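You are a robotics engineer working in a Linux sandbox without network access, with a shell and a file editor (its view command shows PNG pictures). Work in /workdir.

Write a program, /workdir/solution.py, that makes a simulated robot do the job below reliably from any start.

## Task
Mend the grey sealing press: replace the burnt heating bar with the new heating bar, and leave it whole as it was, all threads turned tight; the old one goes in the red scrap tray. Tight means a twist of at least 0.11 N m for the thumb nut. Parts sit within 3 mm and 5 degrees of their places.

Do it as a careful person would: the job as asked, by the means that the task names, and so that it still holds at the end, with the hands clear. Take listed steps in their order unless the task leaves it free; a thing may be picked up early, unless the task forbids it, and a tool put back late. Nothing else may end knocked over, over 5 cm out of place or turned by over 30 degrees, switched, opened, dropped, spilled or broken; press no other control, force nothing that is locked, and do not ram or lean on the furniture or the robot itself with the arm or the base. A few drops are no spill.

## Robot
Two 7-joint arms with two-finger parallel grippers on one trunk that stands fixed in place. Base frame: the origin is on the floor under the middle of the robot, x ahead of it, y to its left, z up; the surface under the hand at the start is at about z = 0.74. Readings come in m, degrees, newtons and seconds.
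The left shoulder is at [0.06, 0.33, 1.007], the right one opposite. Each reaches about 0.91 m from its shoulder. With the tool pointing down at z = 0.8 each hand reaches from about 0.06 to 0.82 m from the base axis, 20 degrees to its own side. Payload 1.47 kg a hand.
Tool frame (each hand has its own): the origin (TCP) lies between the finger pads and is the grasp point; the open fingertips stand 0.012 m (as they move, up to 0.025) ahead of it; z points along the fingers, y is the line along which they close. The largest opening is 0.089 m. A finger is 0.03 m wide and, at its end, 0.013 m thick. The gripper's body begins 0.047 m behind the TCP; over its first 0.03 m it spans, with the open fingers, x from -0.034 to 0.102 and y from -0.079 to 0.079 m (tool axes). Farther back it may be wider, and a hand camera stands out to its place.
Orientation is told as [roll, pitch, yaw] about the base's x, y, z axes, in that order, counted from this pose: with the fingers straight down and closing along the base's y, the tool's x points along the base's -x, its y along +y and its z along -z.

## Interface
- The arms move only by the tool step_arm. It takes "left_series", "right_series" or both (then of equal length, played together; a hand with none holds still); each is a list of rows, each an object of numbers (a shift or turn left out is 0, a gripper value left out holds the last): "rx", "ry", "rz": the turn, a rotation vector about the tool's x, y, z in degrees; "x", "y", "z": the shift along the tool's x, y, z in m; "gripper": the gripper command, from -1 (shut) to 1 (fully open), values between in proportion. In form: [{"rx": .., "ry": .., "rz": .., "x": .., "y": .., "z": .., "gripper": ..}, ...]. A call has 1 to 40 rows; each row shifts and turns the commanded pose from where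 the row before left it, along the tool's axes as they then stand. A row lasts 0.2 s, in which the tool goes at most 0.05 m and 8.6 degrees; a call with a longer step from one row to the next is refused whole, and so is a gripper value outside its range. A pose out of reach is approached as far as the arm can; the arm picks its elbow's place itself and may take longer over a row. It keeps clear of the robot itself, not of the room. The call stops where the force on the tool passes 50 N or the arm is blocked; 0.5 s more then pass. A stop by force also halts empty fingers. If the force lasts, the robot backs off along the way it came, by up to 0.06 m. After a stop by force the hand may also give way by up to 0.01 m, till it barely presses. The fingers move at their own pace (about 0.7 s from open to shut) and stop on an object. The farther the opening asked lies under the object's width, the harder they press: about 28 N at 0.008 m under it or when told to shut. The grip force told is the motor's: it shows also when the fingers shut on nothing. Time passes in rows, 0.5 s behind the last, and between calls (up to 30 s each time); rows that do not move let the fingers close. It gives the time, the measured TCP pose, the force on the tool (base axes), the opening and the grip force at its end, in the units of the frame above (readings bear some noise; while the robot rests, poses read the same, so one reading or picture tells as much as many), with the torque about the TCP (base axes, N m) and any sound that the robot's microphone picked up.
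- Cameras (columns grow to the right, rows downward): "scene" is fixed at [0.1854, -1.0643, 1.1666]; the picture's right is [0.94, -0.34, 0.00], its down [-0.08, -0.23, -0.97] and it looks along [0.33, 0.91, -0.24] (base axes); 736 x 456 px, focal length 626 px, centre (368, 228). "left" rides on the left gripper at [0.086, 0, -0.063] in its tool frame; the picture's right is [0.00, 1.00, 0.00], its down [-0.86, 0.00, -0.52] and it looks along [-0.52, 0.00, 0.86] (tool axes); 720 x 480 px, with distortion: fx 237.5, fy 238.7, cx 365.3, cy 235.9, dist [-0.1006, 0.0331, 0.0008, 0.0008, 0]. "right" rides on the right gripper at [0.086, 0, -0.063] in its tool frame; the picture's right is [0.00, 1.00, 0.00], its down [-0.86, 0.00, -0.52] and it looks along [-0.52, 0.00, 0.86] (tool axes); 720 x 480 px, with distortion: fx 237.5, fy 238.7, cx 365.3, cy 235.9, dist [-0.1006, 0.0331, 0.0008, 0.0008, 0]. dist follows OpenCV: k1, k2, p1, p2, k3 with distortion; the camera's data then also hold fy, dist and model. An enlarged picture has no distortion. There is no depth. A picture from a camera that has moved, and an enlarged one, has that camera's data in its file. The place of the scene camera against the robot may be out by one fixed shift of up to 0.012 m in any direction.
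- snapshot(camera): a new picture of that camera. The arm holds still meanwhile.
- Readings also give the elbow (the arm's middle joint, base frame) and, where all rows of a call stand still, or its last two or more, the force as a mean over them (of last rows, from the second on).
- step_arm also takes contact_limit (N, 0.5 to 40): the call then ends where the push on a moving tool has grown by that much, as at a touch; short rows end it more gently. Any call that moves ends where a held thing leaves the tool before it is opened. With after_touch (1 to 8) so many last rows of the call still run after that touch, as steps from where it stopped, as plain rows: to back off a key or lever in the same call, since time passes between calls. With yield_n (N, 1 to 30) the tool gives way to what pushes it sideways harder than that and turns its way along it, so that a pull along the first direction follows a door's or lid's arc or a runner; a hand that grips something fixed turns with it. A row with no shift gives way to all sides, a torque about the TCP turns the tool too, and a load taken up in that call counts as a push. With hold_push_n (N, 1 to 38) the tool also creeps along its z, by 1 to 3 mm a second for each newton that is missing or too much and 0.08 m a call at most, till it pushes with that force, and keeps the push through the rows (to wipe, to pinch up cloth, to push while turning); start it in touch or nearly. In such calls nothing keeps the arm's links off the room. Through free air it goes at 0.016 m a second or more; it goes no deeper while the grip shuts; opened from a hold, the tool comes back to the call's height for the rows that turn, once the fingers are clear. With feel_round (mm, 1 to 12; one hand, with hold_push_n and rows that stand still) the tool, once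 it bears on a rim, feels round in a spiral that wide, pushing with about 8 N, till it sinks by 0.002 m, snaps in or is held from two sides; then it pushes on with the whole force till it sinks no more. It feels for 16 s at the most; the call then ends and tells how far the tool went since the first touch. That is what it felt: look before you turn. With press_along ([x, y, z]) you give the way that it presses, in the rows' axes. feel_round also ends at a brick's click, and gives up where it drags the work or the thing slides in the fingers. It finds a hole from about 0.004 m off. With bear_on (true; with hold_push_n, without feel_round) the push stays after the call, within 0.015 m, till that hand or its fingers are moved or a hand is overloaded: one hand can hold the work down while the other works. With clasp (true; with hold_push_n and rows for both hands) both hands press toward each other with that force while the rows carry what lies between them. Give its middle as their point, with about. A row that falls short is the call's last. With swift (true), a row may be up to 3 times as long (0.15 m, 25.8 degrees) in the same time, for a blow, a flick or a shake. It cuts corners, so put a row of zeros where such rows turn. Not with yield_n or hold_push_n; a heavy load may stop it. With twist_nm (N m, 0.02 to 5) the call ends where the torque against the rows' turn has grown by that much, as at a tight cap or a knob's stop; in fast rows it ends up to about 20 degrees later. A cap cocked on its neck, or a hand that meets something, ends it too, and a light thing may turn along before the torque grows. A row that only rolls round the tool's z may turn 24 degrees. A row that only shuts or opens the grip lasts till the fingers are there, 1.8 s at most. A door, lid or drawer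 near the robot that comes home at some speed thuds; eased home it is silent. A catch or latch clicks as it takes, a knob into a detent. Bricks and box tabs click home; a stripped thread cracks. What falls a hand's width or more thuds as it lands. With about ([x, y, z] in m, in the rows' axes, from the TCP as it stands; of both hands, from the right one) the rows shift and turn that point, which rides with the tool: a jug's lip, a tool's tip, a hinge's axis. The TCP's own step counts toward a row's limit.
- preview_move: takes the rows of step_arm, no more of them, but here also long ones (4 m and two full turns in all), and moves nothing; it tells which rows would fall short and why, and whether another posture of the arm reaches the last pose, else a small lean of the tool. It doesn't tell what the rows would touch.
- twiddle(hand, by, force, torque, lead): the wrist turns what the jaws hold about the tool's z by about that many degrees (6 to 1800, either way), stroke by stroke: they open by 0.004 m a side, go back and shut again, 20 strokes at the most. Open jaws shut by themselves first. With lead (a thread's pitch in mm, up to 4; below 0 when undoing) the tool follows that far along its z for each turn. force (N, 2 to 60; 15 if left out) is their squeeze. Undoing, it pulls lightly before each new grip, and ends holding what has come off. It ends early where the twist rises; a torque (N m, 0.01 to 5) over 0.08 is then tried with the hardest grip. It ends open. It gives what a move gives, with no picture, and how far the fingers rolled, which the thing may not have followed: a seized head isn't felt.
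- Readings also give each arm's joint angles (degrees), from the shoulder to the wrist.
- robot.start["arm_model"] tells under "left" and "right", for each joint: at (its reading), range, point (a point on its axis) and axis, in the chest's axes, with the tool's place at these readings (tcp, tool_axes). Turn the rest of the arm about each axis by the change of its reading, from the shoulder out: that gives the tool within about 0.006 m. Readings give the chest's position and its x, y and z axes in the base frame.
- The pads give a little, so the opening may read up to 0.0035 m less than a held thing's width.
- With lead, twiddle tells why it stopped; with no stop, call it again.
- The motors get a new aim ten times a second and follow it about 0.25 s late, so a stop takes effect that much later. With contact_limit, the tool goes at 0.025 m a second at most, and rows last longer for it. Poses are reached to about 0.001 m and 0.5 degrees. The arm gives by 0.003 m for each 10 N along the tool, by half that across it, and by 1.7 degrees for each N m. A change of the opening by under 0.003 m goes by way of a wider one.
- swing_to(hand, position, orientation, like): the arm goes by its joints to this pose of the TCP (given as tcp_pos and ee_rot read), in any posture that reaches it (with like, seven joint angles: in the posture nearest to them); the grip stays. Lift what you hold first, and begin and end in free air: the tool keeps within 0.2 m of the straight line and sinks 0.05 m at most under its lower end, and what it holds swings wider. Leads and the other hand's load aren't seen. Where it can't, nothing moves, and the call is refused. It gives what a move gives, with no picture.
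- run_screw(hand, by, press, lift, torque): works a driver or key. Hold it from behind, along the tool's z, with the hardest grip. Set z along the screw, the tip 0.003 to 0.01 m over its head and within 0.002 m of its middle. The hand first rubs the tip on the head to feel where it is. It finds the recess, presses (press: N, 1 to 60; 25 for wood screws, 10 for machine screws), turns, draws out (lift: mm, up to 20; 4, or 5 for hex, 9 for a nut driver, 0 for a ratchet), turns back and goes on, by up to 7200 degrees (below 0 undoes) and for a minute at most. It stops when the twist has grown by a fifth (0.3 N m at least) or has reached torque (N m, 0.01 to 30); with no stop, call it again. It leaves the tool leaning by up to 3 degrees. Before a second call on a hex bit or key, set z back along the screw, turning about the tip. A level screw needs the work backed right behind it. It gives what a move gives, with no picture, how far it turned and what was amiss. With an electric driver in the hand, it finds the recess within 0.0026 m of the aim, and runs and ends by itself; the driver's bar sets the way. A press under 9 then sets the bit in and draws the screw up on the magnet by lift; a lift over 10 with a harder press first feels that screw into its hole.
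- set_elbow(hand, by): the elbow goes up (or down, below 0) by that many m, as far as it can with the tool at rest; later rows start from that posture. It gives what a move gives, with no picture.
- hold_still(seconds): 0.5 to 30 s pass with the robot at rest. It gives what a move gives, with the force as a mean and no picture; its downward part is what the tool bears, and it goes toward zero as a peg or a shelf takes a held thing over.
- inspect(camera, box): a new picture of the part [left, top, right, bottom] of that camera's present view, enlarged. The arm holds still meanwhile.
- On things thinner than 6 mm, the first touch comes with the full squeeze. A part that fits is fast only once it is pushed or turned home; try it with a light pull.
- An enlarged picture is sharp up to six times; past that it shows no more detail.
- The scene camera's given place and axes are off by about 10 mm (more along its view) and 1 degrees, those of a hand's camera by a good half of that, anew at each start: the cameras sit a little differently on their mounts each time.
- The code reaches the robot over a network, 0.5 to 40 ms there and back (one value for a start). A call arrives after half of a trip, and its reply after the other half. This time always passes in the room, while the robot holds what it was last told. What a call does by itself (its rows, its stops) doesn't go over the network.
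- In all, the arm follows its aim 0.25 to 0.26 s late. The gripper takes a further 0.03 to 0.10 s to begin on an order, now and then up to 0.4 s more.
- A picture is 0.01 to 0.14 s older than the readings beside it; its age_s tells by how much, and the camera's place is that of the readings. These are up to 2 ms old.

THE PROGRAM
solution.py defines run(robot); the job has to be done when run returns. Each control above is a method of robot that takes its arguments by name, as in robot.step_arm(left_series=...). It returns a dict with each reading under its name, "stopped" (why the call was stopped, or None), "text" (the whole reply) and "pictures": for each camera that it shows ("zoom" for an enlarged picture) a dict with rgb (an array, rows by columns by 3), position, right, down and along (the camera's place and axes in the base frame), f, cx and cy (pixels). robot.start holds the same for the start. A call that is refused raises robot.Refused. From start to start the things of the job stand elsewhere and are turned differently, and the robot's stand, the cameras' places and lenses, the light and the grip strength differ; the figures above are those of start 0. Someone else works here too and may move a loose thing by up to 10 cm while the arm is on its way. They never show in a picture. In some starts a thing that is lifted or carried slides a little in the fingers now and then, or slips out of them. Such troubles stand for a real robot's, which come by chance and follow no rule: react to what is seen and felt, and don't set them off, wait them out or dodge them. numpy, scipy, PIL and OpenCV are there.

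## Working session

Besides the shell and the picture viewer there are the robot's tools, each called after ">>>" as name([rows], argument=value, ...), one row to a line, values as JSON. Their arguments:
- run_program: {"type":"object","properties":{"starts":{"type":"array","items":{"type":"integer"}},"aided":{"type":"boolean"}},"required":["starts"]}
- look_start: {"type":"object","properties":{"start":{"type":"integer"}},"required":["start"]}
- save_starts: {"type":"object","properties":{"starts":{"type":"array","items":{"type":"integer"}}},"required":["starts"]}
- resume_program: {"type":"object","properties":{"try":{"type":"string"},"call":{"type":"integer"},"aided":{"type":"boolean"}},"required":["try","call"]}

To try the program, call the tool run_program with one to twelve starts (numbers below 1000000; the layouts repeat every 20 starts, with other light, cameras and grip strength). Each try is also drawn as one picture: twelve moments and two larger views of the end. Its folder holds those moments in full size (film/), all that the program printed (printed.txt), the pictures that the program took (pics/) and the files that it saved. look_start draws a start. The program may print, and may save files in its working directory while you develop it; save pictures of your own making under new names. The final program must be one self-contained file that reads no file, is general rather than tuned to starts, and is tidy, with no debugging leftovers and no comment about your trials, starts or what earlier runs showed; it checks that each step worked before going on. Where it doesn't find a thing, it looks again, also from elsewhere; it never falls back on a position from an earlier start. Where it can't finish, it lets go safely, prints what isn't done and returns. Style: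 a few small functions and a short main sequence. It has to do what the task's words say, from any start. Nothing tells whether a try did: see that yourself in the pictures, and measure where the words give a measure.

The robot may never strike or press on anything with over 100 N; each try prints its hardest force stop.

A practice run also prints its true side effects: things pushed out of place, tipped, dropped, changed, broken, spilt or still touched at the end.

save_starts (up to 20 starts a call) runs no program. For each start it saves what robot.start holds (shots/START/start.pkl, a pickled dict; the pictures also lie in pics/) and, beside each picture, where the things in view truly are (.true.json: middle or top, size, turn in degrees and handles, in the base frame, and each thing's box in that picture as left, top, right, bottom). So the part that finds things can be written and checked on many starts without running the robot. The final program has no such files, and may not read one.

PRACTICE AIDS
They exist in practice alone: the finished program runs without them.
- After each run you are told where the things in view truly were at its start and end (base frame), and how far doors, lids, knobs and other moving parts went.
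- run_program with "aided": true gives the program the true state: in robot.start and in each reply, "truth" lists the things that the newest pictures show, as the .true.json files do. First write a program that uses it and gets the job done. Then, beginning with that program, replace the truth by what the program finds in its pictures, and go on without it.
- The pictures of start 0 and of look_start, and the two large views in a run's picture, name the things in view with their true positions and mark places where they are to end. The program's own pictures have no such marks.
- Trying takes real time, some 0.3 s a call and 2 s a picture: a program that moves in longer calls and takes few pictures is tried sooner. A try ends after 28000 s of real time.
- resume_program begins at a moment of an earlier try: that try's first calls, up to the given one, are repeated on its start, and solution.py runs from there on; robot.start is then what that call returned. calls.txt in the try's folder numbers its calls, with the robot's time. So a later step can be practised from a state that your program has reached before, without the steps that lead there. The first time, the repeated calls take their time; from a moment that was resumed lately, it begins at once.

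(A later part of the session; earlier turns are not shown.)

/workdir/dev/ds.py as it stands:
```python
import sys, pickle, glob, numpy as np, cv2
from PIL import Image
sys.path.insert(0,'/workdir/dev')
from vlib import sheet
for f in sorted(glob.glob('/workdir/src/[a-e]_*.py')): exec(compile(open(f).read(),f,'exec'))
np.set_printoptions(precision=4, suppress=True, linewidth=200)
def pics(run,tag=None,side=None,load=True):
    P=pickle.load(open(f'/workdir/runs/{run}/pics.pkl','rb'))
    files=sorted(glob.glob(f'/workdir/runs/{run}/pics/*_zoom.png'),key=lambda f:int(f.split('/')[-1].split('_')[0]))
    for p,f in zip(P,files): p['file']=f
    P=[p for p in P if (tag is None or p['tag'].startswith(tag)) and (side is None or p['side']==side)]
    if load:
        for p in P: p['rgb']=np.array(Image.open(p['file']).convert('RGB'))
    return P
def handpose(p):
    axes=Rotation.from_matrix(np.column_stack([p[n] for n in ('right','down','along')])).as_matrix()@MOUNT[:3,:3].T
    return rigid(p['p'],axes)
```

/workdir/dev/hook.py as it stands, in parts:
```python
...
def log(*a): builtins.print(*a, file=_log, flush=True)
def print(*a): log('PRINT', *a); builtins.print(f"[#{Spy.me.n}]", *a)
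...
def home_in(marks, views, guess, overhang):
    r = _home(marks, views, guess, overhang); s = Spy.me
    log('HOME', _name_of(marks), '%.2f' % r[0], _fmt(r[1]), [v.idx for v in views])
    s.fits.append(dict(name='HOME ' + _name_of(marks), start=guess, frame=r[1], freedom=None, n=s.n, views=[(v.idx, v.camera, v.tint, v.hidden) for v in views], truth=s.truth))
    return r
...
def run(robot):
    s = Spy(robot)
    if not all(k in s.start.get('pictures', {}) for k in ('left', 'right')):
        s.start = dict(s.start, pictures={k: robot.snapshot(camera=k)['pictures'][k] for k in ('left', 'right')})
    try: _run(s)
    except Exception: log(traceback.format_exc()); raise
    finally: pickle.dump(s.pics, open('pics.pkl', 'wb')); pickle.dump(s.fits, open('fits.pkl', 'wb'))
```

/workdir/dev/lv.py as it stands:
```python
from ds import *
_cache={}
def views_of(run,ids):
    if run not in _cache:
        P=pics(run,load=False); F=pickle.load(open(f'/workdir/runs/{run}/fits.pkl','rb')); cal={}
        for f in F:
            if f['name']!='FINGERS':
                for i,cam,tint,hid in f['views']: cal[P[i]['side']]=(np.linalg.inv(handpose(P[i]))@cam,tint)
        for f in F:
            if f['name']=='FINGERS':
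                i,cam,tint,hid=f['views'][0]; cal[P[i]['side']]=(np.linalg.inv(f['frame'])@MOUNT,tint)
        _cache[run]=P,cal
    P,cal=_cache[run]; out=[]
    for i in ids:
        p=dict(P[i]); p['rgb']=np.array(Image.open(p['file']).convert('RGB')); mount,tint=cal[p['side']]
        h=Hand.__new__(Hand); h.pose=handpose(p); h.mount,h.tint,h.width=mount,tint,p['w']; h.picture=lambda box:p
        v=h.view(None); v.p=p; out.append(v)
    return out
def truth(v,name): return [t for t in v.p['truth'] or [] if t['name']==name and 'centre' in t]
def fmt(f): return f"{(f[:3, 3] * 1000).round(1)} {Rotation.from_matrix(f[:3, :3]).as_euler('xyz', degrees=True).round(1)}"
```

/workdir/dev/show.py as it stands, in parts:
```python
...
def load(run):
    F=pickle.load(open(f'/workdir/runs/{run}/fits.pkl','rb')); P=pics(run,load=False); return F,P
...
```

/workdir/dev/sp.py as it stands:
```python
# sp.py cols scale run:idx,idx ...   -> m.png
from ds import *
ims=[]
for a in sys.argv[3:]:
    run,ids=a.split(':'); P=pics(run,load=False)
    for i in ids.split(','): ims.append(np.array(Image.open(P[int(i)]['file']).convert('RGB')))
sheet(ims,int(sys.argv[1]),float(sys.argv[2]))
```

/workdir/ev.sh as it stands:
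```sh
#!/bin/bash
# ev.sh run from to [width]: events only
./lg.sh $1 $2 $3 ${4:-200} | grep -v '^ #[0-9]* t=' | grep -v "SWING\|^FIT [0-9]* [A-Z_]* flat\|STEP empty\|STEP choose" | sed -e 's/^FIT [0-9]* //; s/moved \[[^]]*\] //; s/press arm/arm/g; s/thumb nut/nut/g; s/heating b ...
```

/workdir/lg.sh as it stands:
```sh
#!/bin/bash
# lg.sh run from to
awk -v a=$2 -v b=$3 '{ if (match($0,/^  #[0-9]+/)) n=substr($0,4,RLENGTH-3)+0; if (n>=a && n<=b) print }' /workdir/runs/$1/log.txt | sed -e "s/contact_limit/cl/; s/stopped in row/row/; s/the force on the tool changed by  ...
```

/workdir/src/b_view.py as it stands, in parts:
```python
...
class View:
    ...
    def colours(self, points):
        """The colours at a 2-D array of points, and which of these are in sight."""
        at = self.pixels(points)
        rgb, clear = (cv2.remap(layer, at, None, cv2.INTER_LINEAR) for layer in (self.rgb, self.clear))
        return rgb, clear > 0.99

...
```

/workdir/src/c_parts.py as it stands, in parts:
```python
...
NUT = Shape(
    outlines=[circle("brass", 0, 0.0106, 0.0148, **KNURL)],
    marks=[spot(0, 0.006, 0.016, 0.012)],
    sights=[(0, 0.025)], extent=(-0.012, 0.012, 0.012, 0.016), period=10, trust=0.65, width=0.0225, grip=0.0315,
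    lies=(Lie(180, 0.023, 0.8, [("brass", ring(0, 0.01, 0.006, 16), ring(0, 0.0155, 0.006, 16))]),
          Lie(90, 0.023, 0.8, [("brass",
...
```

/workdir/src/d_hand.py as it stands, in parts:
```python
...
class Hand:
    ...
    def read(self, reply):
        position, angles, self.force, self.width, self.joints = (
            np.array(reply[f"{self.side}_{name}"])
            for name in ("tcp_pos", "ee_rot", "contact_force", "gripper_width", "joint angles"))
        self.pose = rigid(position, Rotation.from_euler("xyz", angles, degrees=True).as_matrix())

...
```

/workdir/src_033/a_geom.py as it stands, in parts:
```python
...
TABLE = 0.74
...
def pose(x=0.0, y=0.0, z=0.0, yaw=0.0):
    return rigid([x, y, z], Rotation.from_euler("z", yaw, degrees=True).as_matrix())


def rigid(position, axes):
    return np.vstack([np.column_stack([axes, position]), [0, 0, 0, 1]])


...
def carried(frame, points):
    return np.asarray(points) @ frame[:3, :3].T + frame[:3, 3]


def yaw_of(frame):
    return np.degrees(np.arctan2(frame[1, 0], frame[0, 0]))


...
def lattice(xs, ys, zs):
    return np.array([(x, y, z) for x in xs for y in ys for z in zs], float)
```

```bash
cd /workdir; ./ev.sh 035_start264 688 900 200 | grep "^HOME\|^PEER" | cut -c1-130 | head -24; cd dev; python - <<'E'
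from lv import *
import glob,re
# scores of accepted peers for nuts, true and false
rows=[]
for f in sorted(glob.glob('/workdir/runs/03[1-5]_*/log.txt')+glob.glob('/workdir/runs/028_*/log.txt')):
    L=open(f).read().split('\n'); hs=[]
    for l in L:
        if l.startswith('STEP peer'): hs=[]
        if l.startswith('HOME NUT'): hs.append((float(l.split()[2]),l.split()[1]))
        if l.startswith('PEER') and hs:
            m=re.match(r'PEER \[([^]]*)\] \[[^]]*\] (\S+) (.*)',l); p=np.array(m[1].split(),float)/1000; tr=eval(m[3])
            d=min([np.hypot(*(np.array(t[0])[:2]-p[:2])) for t in tr] or [9])
            rows.append((d<0.012,max(hs)[0],m[2],f.split('/')[3]))
print('true',sorted(r[1] for r in rows if r[0]))
print('false',sorted((r[1],r[3][-3:]) for r in rows if not r[0])[-30:])
E
```

```text
HOME NUT/180 0.82 [514.6 263. 744.3] [-0. 30.6 32.7] [142, 143, 144]
HOME NUT/180 0.80 [514.7 262.7 745.] [0. 30.9 30.7] [142, 143, 144]
HOME NUT/90 0.86 [520.9 265.9 742.8] [0. -37.3 36.6] [142, 143, 144]
HOME NUT/90 1.00 [517.2 263.4 741.6] [0. -9.9 -159.5] [142, 143, 144]
PEER [514.7 262.7 740.] [30.7] 180 [([0.516, 0.263, 0.751], -71.0, 90), ([0.621, -0.104, 0.803], -88.0, 0)]
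HOME NUT/180 0.41 [550.4 238.6 741.8] [0. 38.7 100.7] [147, 148, 149]
HOME NUT/180 0.41 [553.7 238.4 742.6] [0. -38.4 -87.5] [147, 148, 149]
HOME NUT/90 0.75 [554.5 235.2 740.1] [0. 38.4 90.] [147, 148, 149]
HOME NUT/90 0.75 [557.2 235.1 740.4] [0. 39.3 89.8] [147, 148, 149]
PEER [554.5 235.2 740.] [90.] 90 [([0.523, 0.253, 0.751], -65.0, 90), ([0.621, -0.104, 0.803], -88.0, 0)]
HOME NUT/180 0.42 [551.7 238.4 743.9] [0. 39.8 89.8] [152, 153, 154]
HOME NUT/180 0.42 [576.2 238. 745.4] [0. -40. -90.2] [152, 153, 154]
HOME NUT/90 0.78 [562.5 234.9 742.7] [0. 39.9 89.9] [152, 153, 154]
HOME NUT/90 0.69 [575.7 238.7 740.9] [0. -39.6 -89.5] [152, 153, 154]
PEER [562.5 234.9 740.] [89.9] 90 [([0.523, 0.253, 0.751], -65.0, 90), ([0.621, -0.104, 0.803], -88.0, 0)]
HOME NUT/180 0.40 [563.7 239. 741.4] [0. 39.4 91.1] [157, 158, 159]
HOME NUT/180 0.40 [579.4 238.8 742.] [0. -39.2 -90.1] [157, 158, 159]
HOME NUT/90 0.76 [570.6 234.8 743.2] [0. 40. 89.8] [157, 158, 159]
HOME NUT/90 0.67 [583.2 239.2 740.6] [0. -39.4 -86.6] [157, 158, 159]
PEER [570.6 234.8 740.] [89.8] 90 [([0.516, 0.255, 0.751], -72.0, 90), ([0.621, -0.104, 0.803], -88.0, 0)]
HOME NUT/180 0.41 [581.7 238.7 742.1] [-0. 39.6 89.9] [162, 163, 164]
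HOME NUT/180 0.48 [648. 238.5 742.3] [0. -39.7 -90.2] [162, 163, 164]
HOME NUT/90 0.76 [557.8 235.4 740.3] [0. 40. 89.9] [162, 163, 164]
HOME NUT/90 0.63 [559.7 240.1 740.4] [-0. -39.1 -84.2] [162, 163, 164]
true [0.88, 0.88, 0.88, 0.88, 0.88, 0.88, 0.88, 0.89, 0.95, 0.97, 0.97, 0.98, 0.98, 0.99, 0.99, 0.99, 0.99, 1.0, 1.0, 1.0, 1.0, 1.0, 1.0, 1.0, 1.0, 1.0, 1.0, 1.0, 1.0, 1.0, 1.0, 1.0, 1.0, 1.0, 1.0, 1.0, 1.0, 1.0, 1.0, 1.0, 1.0, 1.0, 1.0, 1.0, 1.0, 1.0, 1.0, 1.0, 1.0, 1.0, 1.0, 1.0, 1.0, 1.0, 1.0, 1.0, 1.0, 1.0, 1.0, 1.0, 1.0, 1.0, 1.0, 1.0, 1.0, 1.0, 1.0, 1.0, 1.0, 1.0, 1.0, 1.0, 1.0, 1.0, 1.0]
false [(0.44, '272'), (0.44, '272'), (0.44, '272'), (0.44, '272'), (0.44, '272'), (0.44, '272'), (0.44, '272'), (0.44, '272'), (0.44, '272'), (0.44, '272'), (0.44, '272'), (0.44, '272'), (0.44, '272'), (0.44, '272'), (0.44, '272'), (0.44, '272'), (0.44, '272'), (0.44, '272'), (0.44, '272'), (0.45, '272'), (0.45, '272'), (0.45, '272'), (0.45, '272'), (0.73, '264'), (0.75, '264'), (0.76, '264'), (0.76, '264'), (0.78, '264'), (0.78, '264'), (0.84, '264')]
```

```bash
cd /workdir/dev; python sp.py 3 0.7 035_start264:142,143,144,147,148,149; python - <<'E'
from lv import *
for v in views_of('035_start264',(142,143,147,148)):
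    line=np.array([[(x,0.237,TABLE) for x in np.arange(0.53,0.56,0.002)]]); print(np.median(v.colours(line)[0][0],axis=0))
E
```

```text
[1.1235 1.134  1.1404]
[0.9444 0.9491 0.9493]
[1.1314 1.1383 1.1411]
[0.9855 0.9929 0.9859]
```

View /workdir/m.png

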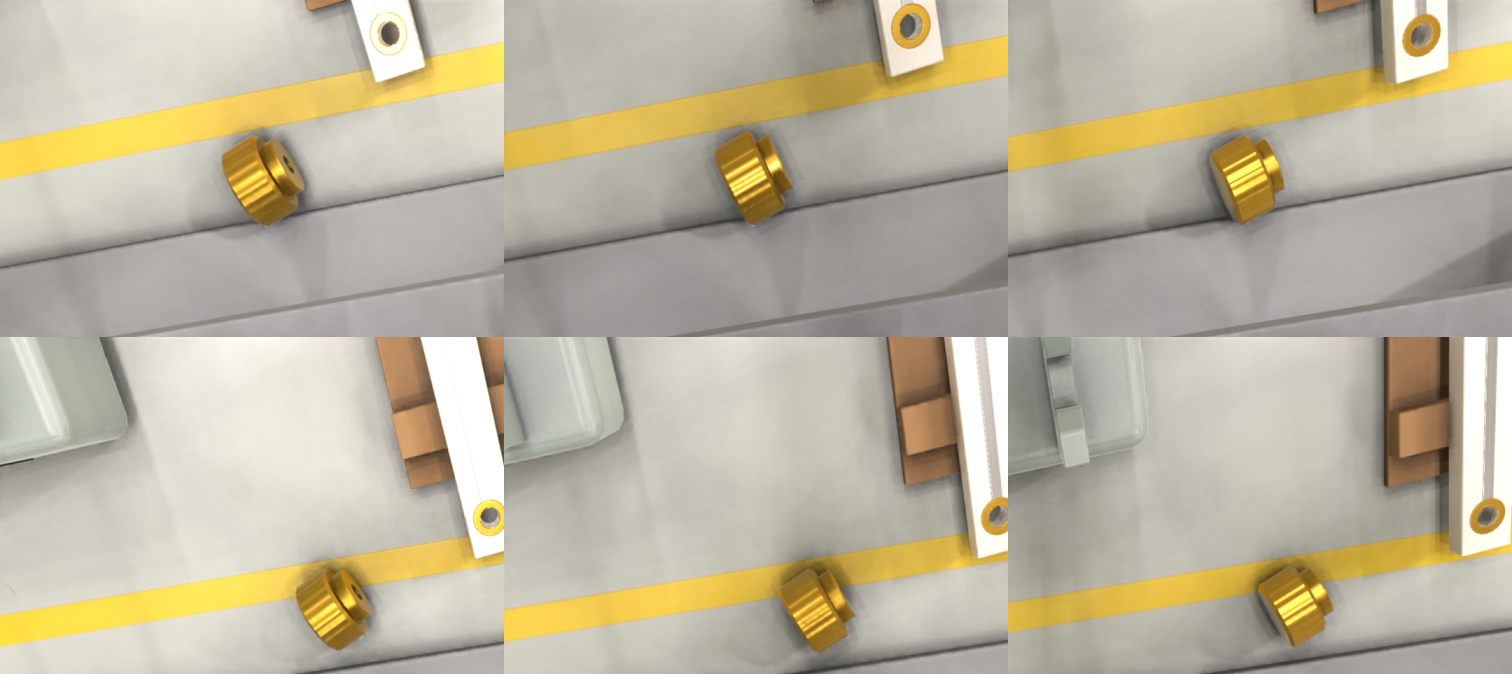

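```bash
cd /workdir; for a in "035_start273 245 275" "035_start264 285 312" "035_start264 380 430"; do echo == $a; ./ev.sh $a 200 | grep -v "^HOME\|^SEARCH" | cut -c1-170 | uniq -w 30; done; echo; ./ev.sh 035_start276 150 470 200 | grep -v "^HOME\|^SEARCH\|^NUT\|^COVER" | cut -c1-170; grep "STOP" runs/035_start276/log.txt | cut -c1-200 | tail -20
```

```text
== 035_start273 245 275
NUT loose [524.9 -90.6 740.7] [0.5 -0.1 177.6] agree [0.89] [([0.634, 0.041, 0.803], -97.0, 0), ([0.525, -0.09, 0.748], 151.0, 0)]
NUT loose [524.9 -90.6 740.6] [0.5 -0.1 177.6] agree [0.89] [([0.634, 0.041, 0.803], -97.0, 0), ([0.525, -0.09, 0.748], 151.0, 0)]
STEP pick #249 t=347.5 ['right', 'nut [525.1 -90.6 740.] [177.6]', '[525.1 -90.6 771.5] [-47.4]']
PRINT the fingers missed the nut; trying again
STEP move #260 t=365.2 ['nut [525.1 -90.6 740.] [177.6]']
NUT loose [521.7 -90.5 740.] [177.6] agree [0.0] [([0.634, 0.041, 0.803], -97.0, 0), ([0.546, -0.016, 0.748], 150.0, 0)]
NUT loose [518.1 -93.4 740.1] [177.6] agree [0.0] [([0.634, 0.041, 0.803], -97.0, 0), ([0.546, -0.016, 0.748], 150.0, 0)]
NUT loose [507.2 -84.9 740.] [177.6] agree [0.0] [([0.634, 0.041, 0.803], -97.0, 0), ([0.546, -0.016, 0.748], 150.0, 0)]
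== 035_start264 285 312
NUT loose [477.3 21.2 739.3] [0.4 -0.3 72.6] agree [0.86] [([0.477, 0.021, 0.748], 133.0, 0), ([0.621, -0.104, 0.803], -87.0, 0)]
NUT loose [477.3 21.3 739.3] [0.4 -0.3 72.6] agree [0.86] [([0.477, 0.021, 0.748], 133.0, 0), ([0.621, -0.104, 0.803], -87.0, 0)]
STEP pick #289 t=426.6 ['left', 'nut [477.3 21. 740.] [72.6]', '[477.3 21. 771.5] [72.6]']
PRINT the fingers missed the nut; trying again
STEP move #300 t=443.5 ['nut [477.3 21. 740.] [72.6]']
NUT loose [476.2 21.3 740.] [72.6] agree [0.0] [([0.411, 0.069, 0.748], 134.0, 0), ([0.621, -0.104, 0.803], -87.0, 0)]
NUT loose [474.9 21.1 740.2] [72.6] agree [0.0] [([0.411, 0.069, 0.748], 134.0, 0), ([0.621, -0.104, 0.803], -87.0, 0)]
NUT loose [471.8 18.3 739.8] [72.6] agree [0.0] [([0.411, 0.069, 0.748], 134.0, 0), ([0.621, -0.104, 0.803], -87.0, 0)]
== 035_start264 380 430
PEER [544.7 108.2 740.] [-124.3] 180 [([0.544, 0.107, 0.748], 92.0, 180), ([0.621, -0.104, 0.803], -87.0, 0)]
NUT loose [543.8 107. 736.7] [-0.5 0. -124.3] agree [0.8] [([0.544, 0.107, 0.748], 92.0, 180), ([0.621, -0.104, 0.803], -87.0, 0)]
NUT loose [543.8 107.1 736.7] [-0.5 0. -124.3] agree [0.81] [([0.544, 0.107, 0.748], 92.0, 180), ([0.621, -0.104, 0.803], -87.0, 0)]
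NUT loose [543.9 107.1 736.6] [-0.4 0.1 -124.3] agree [0.83] [([0.544, 0.107, 0.748], 92.0, 180), ([0.621, -0.104, 0.803], -87.0, 0)]
STEP pick #395 t=560.6 ['left', 'nut lie 180 [544.7 108.2 740.] [-124.3]', '[547.1 108. 772.1] [0. -20. 175.7]']
PRINT the fingers missed the nut; trying again
STEP move #407 t=582.0 ['nut lie 180 [544.7 108.2 740.] [-124.3]']
STEP peer #407 t=582.0 ['left', 'nut lie 180 [544.7 108.2 740.] [-124.3]', '[544.7 108.2 740.] [-124.3]']
PEER [545.6 109.5 740.] [29.2] 180 [([0.543, 0.108, 0.748], 93.0, 180), ([0.621, -0.104, 0.803], -88.0, 0)]
NUT loose [542.9 108.3 736.5] [0.7 -0. 29.2] agree [0.83] [([0.543, 0.108, 0.748], 93.0, 180), ([0.621, -0.104, 0.803], -88.0, 0)]
STEP pick #422 t=596.6 ['left', 'nut lie 180 [545.6 109.5 740.] [29.2]', '[543.2 109.6 772.1] [0. -20. -0.8]']
STEP lay_aside #430 t=612.6 ['left', 'nut lie 180 [545.6 109.5 740.] [29.2]']
PARK [460. 52. 740.] [35.]
STEP put #430 t=612.6 ['left', '[460. 52. 740.] [35.]']

STEP put #154 t=230.8 ['left', '[612. 146. 740.] [155.]']
PRINT INJECTED DROP after row 8
PRINT the nut slipped out of the left hand; trying again
STEP move #160 t=239.1 ['nut [578.4 91.6 848.9] [0.1 -0.1 142.2]']
STEP pick #179 t=262.5 ['left', 'nut [577.2 85.1 740.] [140.]', '[577.2 85.1 771.5] [35.]']
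STEP put #186 t=276.9 ['left', '[612. 146. 740.] [155.]']
PRINT parked [([0.612, 0.146, 0.748], -41.0, 0), ([0.596, -0.21, 0.803], -73.0, 0)]
STEP move #198 t=295.1 ['nut [612. 145.4 740.] [145.]']
STEP pick #218 t=312.6 ['left', 'nut [612. 145.4 740.] [145.]', '[612. 145.4 771.5] [40.]']
STEP put #225 t=327.1 ['left', '[526.2 11.5 800.] [107.4]']
PRINT INJECTED DROP after row 7
PRINT the nut slipped out of the left hand; trying again
STEP move #231 t=335.1 ['nut [565.3 145. 792.2] [0.1 -0.1 144.9]']
STEP pick #251 t=354.3 ['left', 'nut [572.7 145.1 740.] [144.9]', '[572.7 145.1 771.5] [84.9]']
STEP put #259 t=367.7 ['left', '[526.2 11.5 800.] [107.4]']
PRINT seated [([0.526, 0.011, 0.808], -26.0, 0), ([0.596, -0.21, 0.803], -73.0, 0)]
STEP move #278 t=389.0 ['nut [526.2 11.1 800.] [147.4]']
STEP pick #284 t=394.1 ['left', 'nut [526.1 11.1 800.] [147.4]', '[526.1 11.1 831.5] [87.4]']
STEP put #301 t=415.8 ['left', '[612. 146. 740.] [155.]']
PRINT INJECTED DROP after row 13
PRINT the nut slipped out of the left hand; trying again
STEP move #307 t=424.7 ['nut [611.8 146.7 809.7] [0. -0.1 145.2]']
PRINT parked [([0.606, 0.137, 0.748], -26.0, 0), ([0.596, -0.21, 0.803], -73.0, 0)]
STEP move #326 t=448.6 ['nut [605.9 137. 740.] [150.]']
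STEP pick #346 t=468.2 ['left', 'nut [605.9 137. 740.] [150.]', '[605.9 137. 771.5] [45.]']
STEP put #353 t=482.7 ['left', '[526.2 11.5 800.] [107.4]']
PRINT INJECTED DROP after row 2
PRINT the nut slipped out of the left hand; trying again
STEP move #359 t=489.4 ['nut [588.8 137.8 791.3] [0.1 -0.1 150.1]']
STEP peer #384 t=517.0 ['left', 'nut [588.8 137.8 791.3] [0.1 -0.1 150.1]', '[562. 150. 740.] [150.]']
PEER [564.4 150.6 740.] [161.] 90 [([0.565, 0.151, 0.752], -108.0, 90), ([0.596, -0.21, 0.803], -73.0, 0)]
STEP pick #399 t=529.5 ['left', 'nut lie 90 [564.4 150.6 740.] [161.]', '[564.4 150.6 771.5] [176.]']
STEP lay_aside #406 t=545.0 ['left', 'nut lie 90 [564.4 150.6 740.] [161.]']
PARK [608. 150. 740.] [175.]
STEP put #406 t=545.0 ['left', '[608. 150. 740.] [175.]']
STEP peer #412 t=558.8 ['left', 'nut lie 90 [608. 150. 740.] [175.]', '[608. 150. 740.] [175.]']
PEER [596.2 149.8 740.] [-31.4] 180 [([0.598, 0.149, 0.748], -22.0, 0), ([0.596, -0.21, 0.803], -73.0, 0)]
STEP pick #443 t=594.5 ['left', 'nut [597.9 148.8 740.] [-31.4]', '[597.9 148.8 771.5] [58.6]']
STEP put #450 t=607.4 ['left', '[526.2 11.5 800.] [107.4]']
PRINT seated [([0.526, 0.011, 0.808], -3.0, 0), ([0.596, -0.21, 0.803], -72.0, 0)]
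PRINT The press is mended, and the burnt bar is in the scrap tray.
  #38 t=62.3 r 24 {'contact_limit': 4} p=[ 0.5547 -0.4114  0.7742] r=[  0.   -0.1 175.3] F=[ 0.6 -1.  -2.6] Tz=0.03 w=0.0309 q=[-60.4  38.   53.9] STOP stopped in row 20 (right hand): the force on the
  #189 t=285.3 l 16 {'contact_limit': 4} p=[0.6112 0.145  0.7714] r=[-0.1 -0.2 40. ] F=[ 0.4 -0.5  0.4] Tz=0.01 w=0.0227 q=[14.6 35.8  4.6] STOP stopped in row 13 (left hand): the force on the tool ch
  #269 t=380.3 l 17 {'contact_limit': 4} p=[0.5263 0.0112 0.8308] r=[ 0.1  0.1 87.1] F=[0.1 0.3 1.6] Tz=0.0 w=0.0229 q=[26.2 27.3  9.2] STOP stopped in row 12 (left hand): the force on the tool change
  #409 t=554.6 l 17 {'contact_limit': 4} p=[0.5875 0.1509 0.7657] r=[  0.2  60.  175.1] F=[-0.4 -0.2  0.4] Tz=-0.01 w=0.0223 q=[ 74.   64.1 -50. ] STOP stopped in row 10 (left hand): the force on the 
  #460 t=619.9 l 17 {'contact_limit': 4} p=[0.5261 0.0119 0.8322] r=[ 0.  -0.2 77.1] F=[0.4 0.4 1. ] Tz=-0.02 w=0.0223 q=[13.4 29.  23.9] STOP stopped in row 12 (left hand): the force on the tool chan
```

```bash
cd /workdir/dev; cat > n1.py <<'E'
from lv import *
import glob
from multiprocessing import Pool
FL=np.vstack([lattice((-0.004, 0, 0.004), (-0.0098, 0.0098), [0.011]), lattice([0.0095], (-0.006, 0, 0.006), [0.011])])
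new=[("brass", FL, lattice(xs, ys, [0.011])) for xs, ys in (((-0.0095, 0.0155), (-0.007, 0, 0.007)), ((0,), (-0.015, 0.015)), ((0.0105,), (-0.011, 0.011)))]
def do(run):
    F=pickle.load(open(f'/workdir/runs/{run}/fits.pkl','rb')); out=[]; seen=set(); nf=0
    for f in F:
        if f['name']!='HOME NUT/180' or f['n'] in seen: continue
        seen.add(f['n'])
        tr=[t for t in f['truth'] if t['name']=='thumb nut' and 'centre' in t]
        t=min(tr,key=lambda t:np.hypot(*(np.array(t['centre'])[:2]-f['start'][:2,3])),default=None)
        near=t is not None and np.hypot(*(np.array(t['centre'])[:2]-f['start'][:2,3]))<0.05
        if not near and run[-3:]=='272':
            nf+=1
            if nf>4: continue
        vs=views_of(run,[v[0] for v in f['views']]); r=[]
        for marks in (NUT.lies[0].marks,NUT.lies[1].marks,new):
            s,fr=max((home_in(marks,vs,f['start']@pose(yaw=y),0) for y in (0,180)),key=lambda a:a[0])
            r.append('%.2f d=%2.0f y=%4.0f p=%3.0f'%(s,1000*np.hypot(*(np.array(t['centre'])[:2]-fr[:2,3])) if t else -1,(yaw_of(fr)-t['yaw']+180)%360-180 if t else 0,np.degrees(np.arcsin(-fr[2,0]))))
        out.append((t['tilt'] if near else -1,run,f['n'],' | '.join(r)))
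    return out
if __name__=='__main__':
    runs=[r.split('/')[-1] for r in sorted(glob.glob('/workdir/runs/035_*'))]+['033_start252','033_start254']
    for row in sorted(sum(Pool(4).map(do,runs),[])): print(*row)
E
nproc; time python n1.py
```

```text
2
-1 033_start252 278 0.17 d=88 y=-171 p=-23 | 0.17 d=101 y=  63 p= 15 | 0.70 d= 1 y= -35 p=-11
-1 035_start264 772 0.42 d=29 y= 162 p= 40 | 0.70 d=58 y= 163 p= 39 | 0.43 d=52 y= 176 p=  3
-1 035_start264 800 0.44 d=113 y= -18 p=-40 | 0.76 d=47 y= 162 p= 40 | 0.44 d=73 y= 148 p=  0
-1 035_start264 852 0.49 d=199 y= 162 p= 40 | 0.88 d=197 y= 162 p= 40 | 0.42 d=116 y= 150 p= -2
-1 035_start264 879 0.42 d=214 y= 162 p= 39 | 0.68 d=221 y= -14 p=-39 | 0.45 d=187 y= 150 p= -4
-1 035_start272 236 0.42 d=202 y= 142 p=-13 | 0.44 d=200 y= -32 p=  9 | 0.48 d=200 y= -32 p=  9
-1 035_start272 246 0.35 d=108 y=  58 p=  4 | 0.37 d=138 y= -90 p=  0 | 0.30 d=162 y= -49 p= -3
-1 035_start272 256 0.42 d=202 y= -44 p= 11 | 0.44 d=200 y= -32 p=  3 | 0.48 d=200 y= -31 p=  2
-1 035_start272 266 0.31 d=137 y= -95 p=  0 | 0.37 d=137 y= -91 p= -1 | 0.33 d=162 y= -34 p= -1
0 033_start254 278 1.00 d= 1 y= 177 p= -4 | 0.91 d= 2 y=  63 p= -4 | 0.94 d= 1 y=  34 p= -2
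0 035_start264 263 1.00 d= 0 y= 129 p=-12 | 0.91 d= 4 y=  60 p=  4 | 0.94 d= 1 y= 152 p=  0
0 035_start264 476 1.00 d= 1 y=-156 p= 13 | 0.90 d= 1 y=   6 p= -5 | 0.94 d= 0 y= -26 p= -5
0 035_start264 622 1.00 d= 1 y=-126 p=  1 | 0.90 d= 0 y= 134 p=-10 | 0.94 d= 1 y= -31 p=  3
0 035_start268 413 1.00 d= 0 y=  18 p= -4 | 0.92 d= 2 y= 110 p= -3 | 0.94 d= 1 y=  87 p= -1
0 035_start270 267 1.00 d= 2 y= -13 p= 19 | 0.90 d= 2 y=  -6 p= -5 | 0.94 d= 0 y= 167 p= -0
0 035_start270 508 1.00 d= 1 y=  34 p= 19 | 0.90 d= 1 y=-160 p= -2 | 0.94 d= 1 y=-160 p= -2
0 035_start270 616 1.00 d= 1 y=-118 p=  2 | 0.90 d= 0 y=  48 p= -2 | 0.94 d= 1 y=  69 p= -1
0 035_start273 223 1.00 d= 0 y=  73 p=  0 | 0.90 d= 2 y= -63 p=  3 | 0.94 d= 2 y= -29 p=  0
0 035_start273 489 1.00 d= 1 y= -88 p= -1 | 0.91 d= 2 y=-130 p= -3 | 0.94 d= 2 y=-152 p=  1
0 035_start275 246 1.00 d= 2 y=  95 p=-20 | 0.90 d= 6 y= 103 p= 26 | 0.94 d= 1 y= 131 p= -2
0 035_start275 491 1.00 d= 2 y=-158 p=-23 | 0.90 d= 3 y=-139 p=  9 | 0.94 d= 2 y=-118 p=  2
0 035_start276 423 1.00 d= 2 y= -39 p= 20 | 0.92 d= 2 y=  99 p= -5 | 0.94 d= 1 y= -83 p=  4
0 035_start277 460 1.00 d= 2 y=-109 p=-21 | 0.91 d= 3 y= -58 p=  2 | 0.94 d= 2 y= -91 p=  3
52 033_start252 218 0.97 d= 2 y= -50 p= 11 | 0.97 d= 3 y=-134 p= -5 | 0.95 d= 3 y= -24 p= -4
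90 033_start252 192 0.90 d= 4 y=  86 p=-39 | 0.98 d= 1 y= -94 p=-15 | 0.98 d= 1 y= -94 p=-16
90 033_start252 306 0.86 d= 4 y=  92 p= 38 | 0.88 d= 5 y=  87 p= 11 | 0.87 d= 4 y=  87 p=  9
90 033_start252 328 0.85 d= 4 y= -93 p=-38 | 0.88 d= 2 y=  90 p=-22 | 0.87 d= 2 y=  91 p=-27
90 033_start252 350 0.88 d= 5 y= -89 p=-40 | 0.88 d= 3 y=  87 p=-30 | 0.87 d= 3 y=  87 p=-29
90 033_start252 372 0.86 d= 5 y=  93 p= 39 | 0.88 d= 0 y=  90 p=-17 | 0.87 d= 5 y=  88 p= 15
90 033_start252 397 0.77 d= 3 y= -88 p= 14 | 0.85 d= 2 y=-168 p= -8 | 0.71 d= 3 y=  89 p= -9
90 033_start252 419 0.81 d= 4 y= -26 p=-10 | 0.88 d= 2 y=  90 p=-21 | 0.87 d= 2 y=  90 p=-21
90 033_start252 442 0.87 d= 4 y=-105 p=-40 | 0.88 d= 2 y=  88 p=-21 | 0.87 d= 1 y=  89 p=-20
90 033_start254 197 0.81 d= 2 y=-110 p= 32 | 0.96 d= 8 y=  83 p= 27 | 0.97 d= 0 y=  93 p=-14
90 033_start254 222 0.90 d= 3 y=-100 p= 39 | 1.00 d= 1 y=  90 p= -4 | 1.00 d= 2 y=  90 p= -1
90 033_start254 248 0.93 d= 4 y=  94 p= 38 | 1.00 d= 0 y=  94 p=-12 | 1.00 d= 0 y=  94 p=-12
90 035_start264 231 0.87 d= 4 y=  90 p= 38 | 1.00 d= 2 y=  91 p= -3 | 1.00 d= 2 y=  91 p= -3
90 035_start264 445 0.90 d= 3 y=  81 p= 37 | 1.00 d= 1 y= -88 p=-11 | 1.00 d= 1 y= -88 p=-11
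90 035_start264 591 0.86 d= 2 y=-100 p=-31 | 0.99 d= 2 y= -90 p= -3 | 0.99 d= 2 y= -90 p= -3
90 035_start264 697 0.82 d= 1 y= -76 p=-30 | 1.00 d= 1 y= -89 p=-10 | 1.00 d= 1 y= -88 p=-10
90 035_start264 722 0.35 d=32 y=  69 p=  3 | 0.76 d=39 y= 155 p= 38 | 0.50 d=25 y=-142 p=-28
90 035_start264 748 0.42 d=30 y= 155 p= 40 | 0.78 d=47 y= 155 p= 40 | 0.49 d=50 y=-144 p=-15
90 035_start264 826 0.44 d=108 y= 162 p= 40 | 0.77 d=52 y= 162 p= 40 | 0.44 d=48 y= 160 p= -2
90 035_start268 380 0.91 d= 3 y= -82 p= 40 | 1.00 d= 2 y=  87 p= -7 | 1.00 d= 2 y=  87 p= -6
90 035_start270 236 0.92 d= 4 y=  92 p=-39 | 1.00 d= 4 y= -91 p= 10 | 1.00 d= 3 y= -91 p=-25
90 035_start270 413 0.89 d= 3 y= -80 p=-39 | 1.00 d= 1 y=  89 p=-14 | 1.00 d= 1 y=  89 p=-14
90 035_start270 444 0.90 d= 2 y= -90 p=-25 | 0.85 d= 4 y= 103 p=-29 | 0.87 d= 4 y=  71 p= 14
90 035_start270 477 0.95 d= 4 y= -94 p= 39 | 1.00 d= 1 y= -90 p=-15 | 1.00 d= 1 y= -90 p=-14
90 035_start270 583 0.99 d= 2 y=  90 p= 30 | 1.00 d= 2 y= -92 p=-25 | 1.00 d= 2 y= -92 p=-25
90 035_start273 193 0.90 d= 3 y=-100 p= 36 | 1.00 d= 1 y=  93 p=-17 | 1.00 d= 1 y=  93 p=-15
90 035_start273 459 0.91 d= 3 y=  99 p= 40 | 1.00 d= 2 y= -90 p= -2 | 1.00 d= 2 y= -89 p=  0
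90 035_start275 218 0.91 d= 3 y= -91 p=-38 | 1.00 d= 0 y=  90 p= -6 | 1.00 d= 2 y=  91 p=  5
90 035_start275 463 0.92 d= 2 y=  93 p=-31 | 1.00 d= 1 y=  90 p=-12 | 1.00 d= 1 y=  90 p=-11
90 035_start276 393 0.90 d= 2 y=  80 p= 35 | 1.00 d= 1 y= -92 p= -9 | 1.00 d= 2 y= -88 p= -4
90 035_start277 431 0.91 d= 3 y= -81 p=-37 | 1.00 d= 2 y= -94 p=-21 | 1.00 d= 2 y= -92 p=-22
180 033_start252 249 1.00 d= 0 y= 175 p= -0 | 0.90 d= 1 y=  -5 p= -5 | 0.94 d= 1 y=  -4 p= -5
180 035_start264 203 1.00 d= 1 y= -57 p= 14 | 0.90 d= 1 y= 101 p= -3 | 0.94 d= 1 y=  95 p= -5
180 035_start264 389 1.00 d= 1 y=-166 p= -5 | 0.90 d= 1 y= 158 p=  2 | 0.94 d= 1 y= 158 p=  2
180 035_start264 416 1.00 d= 3 y=  95 p= 15 | 0.90 d= 1 y= 164 p=  0 | 0.94 d= 1 y= 164 p= -0
180 035_start268 350 1.00 d= 1 y= -31 p= -0 | 0.90 d= 2 y=  81 p=  3 | 0.94 d= 2 y=  62 p=  4
180 035_start270 204 0.99 d= 2 y=-119 p=-16 | 0.89 d= 1 y= -38 p= -4 | 0.94 d= 0 y= -70 p= -2
180 035_start273 430 1.00 d= 1 y=-142 p= -0 | 0.90 d= 2 y= -23 p=  3 | 0.94 d= 1 y= -21 p=  1
180 035_start275 190 1.00 d= 0 y=-122 p= 14 | 0.90 d= 1 y=  61 p= -4 | 0.94 d= 1 y=  58 p= -2
180 035_start275 431 1.00 d= 1 y= 132 p= 13 | 0.90 d= 1 y=-101 p= -3 | 0.94 d= 1 y= -53 p= -5
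180 035_start277 401 1.00 d= 2 y=  20 p=-15 | 0.90 d= 1 y= -92 p= -6 | 0.94 d= 1 y= -99 p= -7
real	0m54.237s
user	1m37.826s
sys	0m2.596s
```

```bash
cd /workdir; ./lg.sh 035_start264 396 404 | grep t=; echo; ./lg.sh 035_start276 399 420 | grep t=; ls runs/035_start276/film; cd dev; python - <<'E'
from lv import *
for p in pics('035_start276',load=False):
    t=[t for t in p['truth'] or [] if t['name'] in('cone carrier','yellow sample cone')]
    if t: print(p['n'],[(a['name'][:4],a['centre']) for a in t])
E
```

```text
 #396 t=565.1 l 18 p=[0.5476 0.1077 0.8993] r=[0. -19.9 175.7] F=[-0.7 0.4 -0.5] Tz=-0.03 w=0.089 q=[4.1 34.1 24.1] 
 #397 t=566.3 l 1 g p=[0.5473 0.1079 0.9] r=[0. -19.9 175.8] F=[1.1 -0.7 0.4] Tz=-0.02 w=0.0371 q=[4.1 34. 24.1] 
 #398 t=570.9 l 11 {'cl': 10} p=[0.5483 0.1083 0.7972] r=[0. -20. 175.7] F=[0.2 0.5 -0.2] Tz=0.0 w=0.0371 q=[3.5 41.7 24.1] 
 #399 t=571.6 l 1 p=[0.5484 0.1084 0.7975] r=[0. -19.9 175.8] F=[-0.7 -0.5 -0.5] Tz=0.02 w=0.0371 q=[3.5 41.6 24.1] 
 #400 t=572.3 l 1 p=[0.547 0.1079 0.7975] r=[0. -19.9 175.7] F=[-0.9 -0.5 -0.1] Tz=-0.01 w=0.0371 q=[3.5 41.4 24.1] 
 #401 t=574.6 l 7 {'cl': 6} p=[0.5458 0.1065 0.7739] r=[0. -19.9 175.8] F=[-1.5 1.1 -0.3] Tz=0.03 w=0.0371 q=[4. 43.5 23.4] STOP row 7 (left hand): force
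 #402 t=575.3 l 1 p=[0.5465 0.1071 0.7754] r=[0. -19.9 175.8] F=[-2.4 0.4 -0.3] Tz=0.04 w=0.0371 q=[3.9 43.4 23.5] 
 #403 t=576.6 l 1 g p=[0.5512 0.1071 0.7813] r=[0.1 -19.4 175.9] F=[1.8 0.5 6.3] Tz=-0.05 w=0.0 q=[3.9 43.2 23.5] 
 #404 t=578.0 l 1 g p=[0.5503 0.1053 0.7816] r=[0.1 -19.3 175.8] F=[-2.9 -1.8 0.4] Tz=-0.01 w=0.0245 q=[4. 43.1 23.5] 

 #400 t=533.5 l 16 p=[0.5641 0.1503 0.8997] r=[-0.1 -0.2 176.1] F=[0. 0.6 -0.3] Tz=0.0 w=0.0888 q=[32.1 16.7 -13.7] 
 #401 t=534.6 l 1 g p=[0.564 0.1504 0.8998] r=[-0.1 -0.1 176.1] F=[0.2 -0.4 0.9] Tz=-0.01 w=0.0363 q=[32.1 16.6 -13.6] 
 #402 t=539.3 l 11 {'cl': 10} p=[0.5641 0.1497 0.7967] r=[-0.2 -0.1 176.1] F=[-0.9 -0.1 0.7] Tz=0.01 w=0.0363 q=[30.5 26.2 -11.5] 
 #403 t=540.1 l 1 p=[0.5641 0.1497 0.797] r=[-0.1 -0.1 176.1] F=[-0.7 -0.5 0.5] Tz=-0.01 w=0.0363 q=[30.5 26.2 -11.6] 
 #404 t=542.0 l 7 {'cl': 6} p=[0.5643 0.1496 0.7713] r=[-0.1 -0.1 176.1] F=[-0.7 -0.1 0.4] Tz=0.01 w=0.0363 q=[30. 29.2 -10.8] 
 #405 t=543.1 l 1 g p=[0.5641 0.1496 0.7714] r=[-0.1 0.4 176.1] F=[0.4 0.7 0.8] Tz=0.01 w=0.0223 q=[30.1 29. -10.9] 
 #406 t=545.0 l 7 {'cl': 14} p=[0.5641 0.1504 0.7923] r=[-0.1 0.4 176.1] F=[-0.4 0.9 -0.8] Tz=-0.01 w=0.0223 q=[30.3 26.4 -11.3] 
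STEP lay_aside #406 t=545.0 ['left', 'thumb nut lie 90 [564.4 150.6 740.] [0. 0. 161.]']
STEP choose_parking #406 t=545.0 ['thumb nut lie 90 [564.4 150.6 740.] [0. 0. 161.]', '[557.7 151.1 764.1] [0. 0. 176.]']
STEP put #406 t=545.0 ['left', '[608. 150. 740.] [0. 0. 175.]']
 #407 t=548.6 l 12 p=[0.5873 0.1517 0.8525] r=[0.3 60. 175.1] F=[0. 0.1 -0.4] Tz=0.0 w=0.0223 q=[80.4 47.8 -60.5] 
 #408 t=552.1 l 8 {'cl': 6} p=[0.5873 0.1508 0.7795] r=[0.2 60. 175.1] F=[-0.1 0.5 -0.9] Tz=0.0 w=0.0223 q=[75. 61.8 -51.7] 
 #409 t=554.6 l 17 {'cl': 4} p=[0.5875 0.1509 0.7657] r=[0.2 60. 175.1] F=[-0.4 -0.2 0.4] Tz=-0.01 w=0.0223 q=[74. 64.1 -50.] STOP row 10 (left hand): force
 #410 t=555.5 l 1 g p=[0.5875 0.151 0.7657] r=[0.2 60. 175.1] F=[0.2 0.2 0.1] Tz=-0.01 w=0.0344 q=[74. 64.1 -50.] 
 #411 t=557.7 l 8 p=[0.5867 0.1511 0.8995] r=[0.1 60.1 175.] F=[0.5 -0.3 -0.5] Tz=0.01 w=0.0344 q=[86.6 38.4 -67.8] 
 #412 t=558.8 l 1 g p=[0.5868 0.1509 0.8994] r=[0.1 60.1 175.] F=[-0.3 0.5 -0.2] Tz=-0.03 w=0.0891 q=[86.6 38.5 -67.7] 
STEP peer #412 t=558.8 ['left', 'thumb nut lie 90 [608. 150. 740.] [0. 0. 175.]', '[608. 150. 740.] [0. 0. 175.]']
 #413 t=564.2 l 24 p=[0.3583 0.4511 1.0602] r=[-0.2 0.2 59.9] F=[0.4 -0.7 0.2] Tz=-0.01 w=0.0891 q=[66.1 -68. -46.7] 
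 #415 t=569.7 l 9 p=[0.5649 0.2201 0.9327] r=[-0.4 0.1 75.1] F=[0.2 0.2 0.] Tz=0.02 w=0.0891 q=[-6.1 11. 19.6] 
 #418 t=571.8 l 2 p=[0.6225 0.2041 0.9316] r=[-0.1 0.2 75.1] F=[0.5 0. 0.3] Tz=0.01 w=0.0891 q=[-3.3 23. 18.9] 
00_0s.png
01_35s.png
02_62s.png
03_101s.png
04_129s.png
05_163s.png
06_204s.png
07_257s.png
08_322s.png
09_419s.png
10_519s.png
11_633s.png
1 [('yell', [0.387, 0.315, 0.806]), ('cone', [0.501, 0.315, 0.782])]
2 [('yell', [0.387, 0.315, 0.806]), ('cone', [0.501, 0.315, 0.782])]
5 [('yell', [0.387, 0.315, 0.806]), ('cone', [0.501, 0.315, 0.782])]
6 [('yell', [0.387, 0.315, 0.806]), ('cone', [0.501, 0.315, 0.782])]
7 [('yell', [0.387, 0.315, 0.806]), ('cone', [0.501, 0.315, 0.782])]
8 [('yell', [0.387, 0.315, 0.806]), ('cone', [0.501, 0.315, 0.782])]
9 [('yell', [0.387, 0.315, 0.806]), ('cone', [0.501, 0.315, 0.782])]
12 [('yell', [0.387, 0.315, 0.806]), ('cone', [0.501, 0.315, 0.782])]
13 [('yell', [0.387, 0.315, 0.806]), ('cone', [0.501, 0.315, 0.782])]
14 [('yell', [0.387, 0.315, 0.806]), ('cone', [0.501, 0.315, 0.782])]
17 [('yell', [0.387, 0.315, 0.806]), ('cone', [0.501, 0.315, 0.782])]
18 [('yell', [0.387, 0.315, 0.806]), ('cone', [0.501, 0.315, 0.782])]
24 [('yell', [0.387, 0.315, 0.806]), ('cone', [0.501, 0.315, 0.782])]
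27 [('yell', [0.387, 0.315, 0.806]), ('cone', [0.501, 0.315, 0.782])]
46 [('yell', [0.387, 0.315, 0.806]), ('cone', [0.501, 0.315, 0.782])]
49 [('yell', [0.387, 0.315, 0.806]), ('cone', [0.501, 0.315, 0.782])]
52 [('yell', [0.387, 0.315, 0.806]), ('cone', [0.501, 0.315, 0.782])]
53 [('yell', [0.387, 0.315, 0.806]), ('cone', [0.501, 0.315, 0.782])]
56 [('yell', [0.387, 0.315, 0.806]), ('cone', [0.501, 0.315, 0.782])]
57 [('yell', [0.387, 0.315, 0.806]), ('cone', [0.501, 0.315, 0.782])]
60 [('yell', [0.387, 0.315, 0.806]), ('cone', [0.501, 0.315, 0.782])]
61 [('yell', [0.387, 0.315, 0.806]), ('cone', [0.501, 0.315, 0.782])]
64 [('yell', [0.387, 0.315, 0.806]), ('cone', [0.501, 0.315, 0.782])]
65 [('yell', [0.387, 0.315, 0.806]), ('cone', [0.501, 0.315, 0.782])]
69 [('yell', [0.387, 0.315, 0.806]), ('cone', [0.501, 0.315, 0.782])]
72 [('cone', [0.501, 0.315, 0.782]), ('yell', [0.387, 0.315, 0.806])]
163 [('cone', [0.501, 0.315, 0.782]), ('yell', [0.387, 0.315, 0.806])]
166 [('cone', [0.501, 0.315, 0.782]), ('yell', [0.387, 0.315, 0.806])]
171 [('yell', [0.387, 0.315, 0.806]), ('cone', [0.501, 0.315, 0.782])]
172 [('yell', [0.387, 0.315, 0.806]), ('cone', [0.501, 0.315, 0.782])]
176 [('cone', [0.501, 0.315, 0.782]), ('yell', [0.387, 0.315, 0.806])]
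179 [('cone', [0.501, 0.315, 0.782]), ('yell', [0.387, 0.315, 0.806])]
195 [('cone', [0.501, 0.315, 0.782]), ('yell', [0.387, 0.315, 0.806])]
198 [('cone', [0.501, 0.315, 0.782]), ('yell', [0.387, 0.315, 0.806])]
201 [('cone', [0.501, 0.315, 0.782]), ('yell', [0.387, 0.315, 0.806])]
204 [('cone', [0.501, 0.315, 0.782]), ('yell', [0.387, 0.315, 0.806])]
215 [('cone', [0.501, 0.315, 0.782]), ('yell', [0.387, 0.315, 0.806])]
218 [('cone', [0.501, 0.315, 0.782]), ('yell', [0.387, 0.315, 0.806])]
234 [('cone', [0.501, 0.315, 0.782]), ('yell', [0.387, 0.315, 0.806])]
237 [('cone', [0.501, 0.315, 0.782]), ('yell', [0.387, 0.315, 0.806])]
248 [('cone', [0.501, 0.315, 0.782]), ('yell', [0.387, 0.315, 0.806])]
251 [('cone', [0.501, 0.315, 0.782]), ('yell', [0.387, 0.315, 0.806])]
263 [('cone', [0.501, 0.315, 0.782]), ('yell', [0.387, 0.315, 0.806])]
275 [('yell', [0.387, 0.315, 0.806]), ('cone', [0.501, 0.315, 0.782])]
278 [('cone', [0.501, 0.315, 0.782]), ('yell', [0.387, 0.315, 0.806])]
281 [('yell', [0.387, 0.315, 0.806]), ('cone', [0.501, 0.315, 0.782])]
284 [('cone', [0.501, 0.315, 0.782]), ('yell', [0.387, 0.315, 0.806])]
310 [('cone', [0.501, 0.315, 0.782]), ('yell', [0.387, 0.315, 0.806])]
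313 [('cone', [0.501, 0.315, 0.782]), ('yell', [0.387, 0.315, 0.806])]
318 [('yell', [0.387, 0.315, 0.806]), ('cone', [0.501, 0.315, 0.782])]
319 [('yell', [0.387, 0.315, 0.806]), ('cone', [0.501, 0.315, 0.782])]
323 [('cone', [0.501, 0.315, 0.782]), ('yell', [0.387, 0.315, 0.806])]
326 [('cone', [0.501, 0.315, 0.782]), ('yell', [0.387, 0.315, 0.806])]
329 [('cone', [0.501, 0.315, 0.782]), ('yell', [0.387, 0.315, 0.806])]
332 [('cone', [0.501, 0.315, 0.782]), ('yell', [0.387, 0.315, 0.806])]
343 [('cone', [0.501, 0.315, 0.782]), ('yell', [0.387, 0.315, 0.806])]
346 [('cone', [0.501, 0.315, 0.782]), ('yell', [0.387, 0.315, 0.806])]
362 [('cone', [0.501, 0.315, 0.782]), ('yell', [0.387, 0.315, 0.806])]
365 [('cone', [0.501, 0.315, 0.782]), ('yell', [0.387, 0.315, 0.806])]
370 [('yell', [0.387, 0.315, 0.806]), ('cone', [0.501, 0.315, 0.782])]
371 [('yell', [0.387, 0.315, 0.806]), ('cone', [0.501, 0.315, 0.782])]
375 [('cone', [0.501, 0.315, 0.782]), ('yell', [0.387, 0.315, 0.806])]
378 [('cone', [0.501, 0.315, 0.782]), ('yell', [0.387, 0.315, 0.806])]
381 [('cone', [0.501, 0.315, 0.782]), ('yell', [0.387, 0.315, 0.806])]
384 [('cone', [0.501, 0.315, 0.782]), ('yell', [0.387, 0.315, 0.806])]
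387 [('cone', [0.501, 0.315, 0.782]), ('yell', [0.387, 0.315, 0.806])]
390 [('cone', [0.501, 0.315, 0.782]), ('yell', [0.387, 0.315, 0.806])]
393 [('cone', [0.501, 0.315, 0.782]), ('yell', [0.387, 0.315, 0.806])]
396 [('cone', [0.501, 0.315, 0.782]), ('yell', [0.387, 0.315, 0.806])]
399 [('cone', [0.501, 0.315, 0.782]), ('yell', [0.387, 0.315, 0.806])]
417 [('cone', [0.501, 0.318, 0.782]), ('yell', [0.387, 0.321, 0.806])]
420 [('cone', [0.501, 0.318, 0.782]), ('yell', [0.387, 0.321, 0.806])]
423 [('cone', [0.501, 0.318, 0.782]), ('yell', [0.387, 0.321, 0.806])]
426 [('cone', [0.501, 0.318, 0.782]), ('yell', [0.387, 0.321, 0.806])]
429 [('cone', [0.501, 0.318, 0.782]), ('yell', [0.387, 0.321, 0.806])]
440 [('cone', [0.501, 0.318, 0.782]), ('yell', [0.387, 0.321, 0.806])]
443 [('cone', [0.501, 0.318, 0.782]), ('yell', [0.387, 0.321, 0.806])]
454 [('cone', [0.501, 0.318, 0.782]), ('yell', [0.387, 0.321, 0.806])]
466 [('yell', [0.387, 0.321, 0.806]), ('cone', [0.501, 0.318, 0.782])]
469 [('cone', [0.501, 0.318, 0.782]), ('yell', [0.387, 0.321, 0.806])]
```

```bash
cd /workdir/dev; python - <<'E'
from lv import *
s=pickle.load(open('/workdir/shots/16/start.pkl','rb')); m=s['arm_model']['left']
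print({k:(v if k!='joints' else None) for k,v in m.items()} if isinstance(m,dict) else m)
J=m['joints']
for j in J: print(j)
def elbow(q):
    T=np.eye(4)
    for j,a in zip(J,q):
        p=np.array(j['point']); R=Rotation.from_rotvec(np.radians(a-j['at'])*np.array(j['axis'])).as_matrix()
        T=T@rigid(p-R@p,R)
    return carried(T,J[3]['point'])+[0,0,1.007]
for q in ([74,64.1,-50],[80.4,47.8,-60.5],[86.6,38.4,-67.8],[66,-68,-46.7],[30,29,-11]): print(q,elbow(q))
E
```

```text
{'at': [49.83, -15.6, -11.28, 116.21, -3.09, 79.11, -140.46], 'range': [[-175.0, 175.0], [-116.0, 118.0], [-175.0, 175.0], [-3.0, 181.0], [-175.0, 175.0], [-95.0, 178.0], [-175.0, 175.0]], 'point': [[0.06, 0.33, 0.0], [0.06, 0.33, 0.0], [0.0092, 0.3902, 0.2822], [0.049, 0.3589, 0.2961], [0.3223, 0.1387, 0.3074], [0.3223, 0.1387, 0.3074], [0.381, 0.0904, 0.2104]], 'axis': [[0.0, 0.0, -1.0], [0.7641, 0.6451, 0.0], [0.1734, -0.2054, -0.9632], [0.6278, 0.7766, -0.0526], [-0.7574, 0.6251, 0.1889], [0.6366, 0.7712, 0.0003], [-0.0003, -0.0002, 1.0]], 'slides': [False, False, False, False, False, False, False], 'tcp': [0.381, 0.0904, 0.0606], 'tool_axes': [[-1.0, 0.0, -0.0003], [0.0, 1.0, 0.0002], [0.0003, 0.0002, -1.0]]}Traceback (most recent call last):
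  File "<stdin>", line 4, in <module>
KeyError: 'joints'
```

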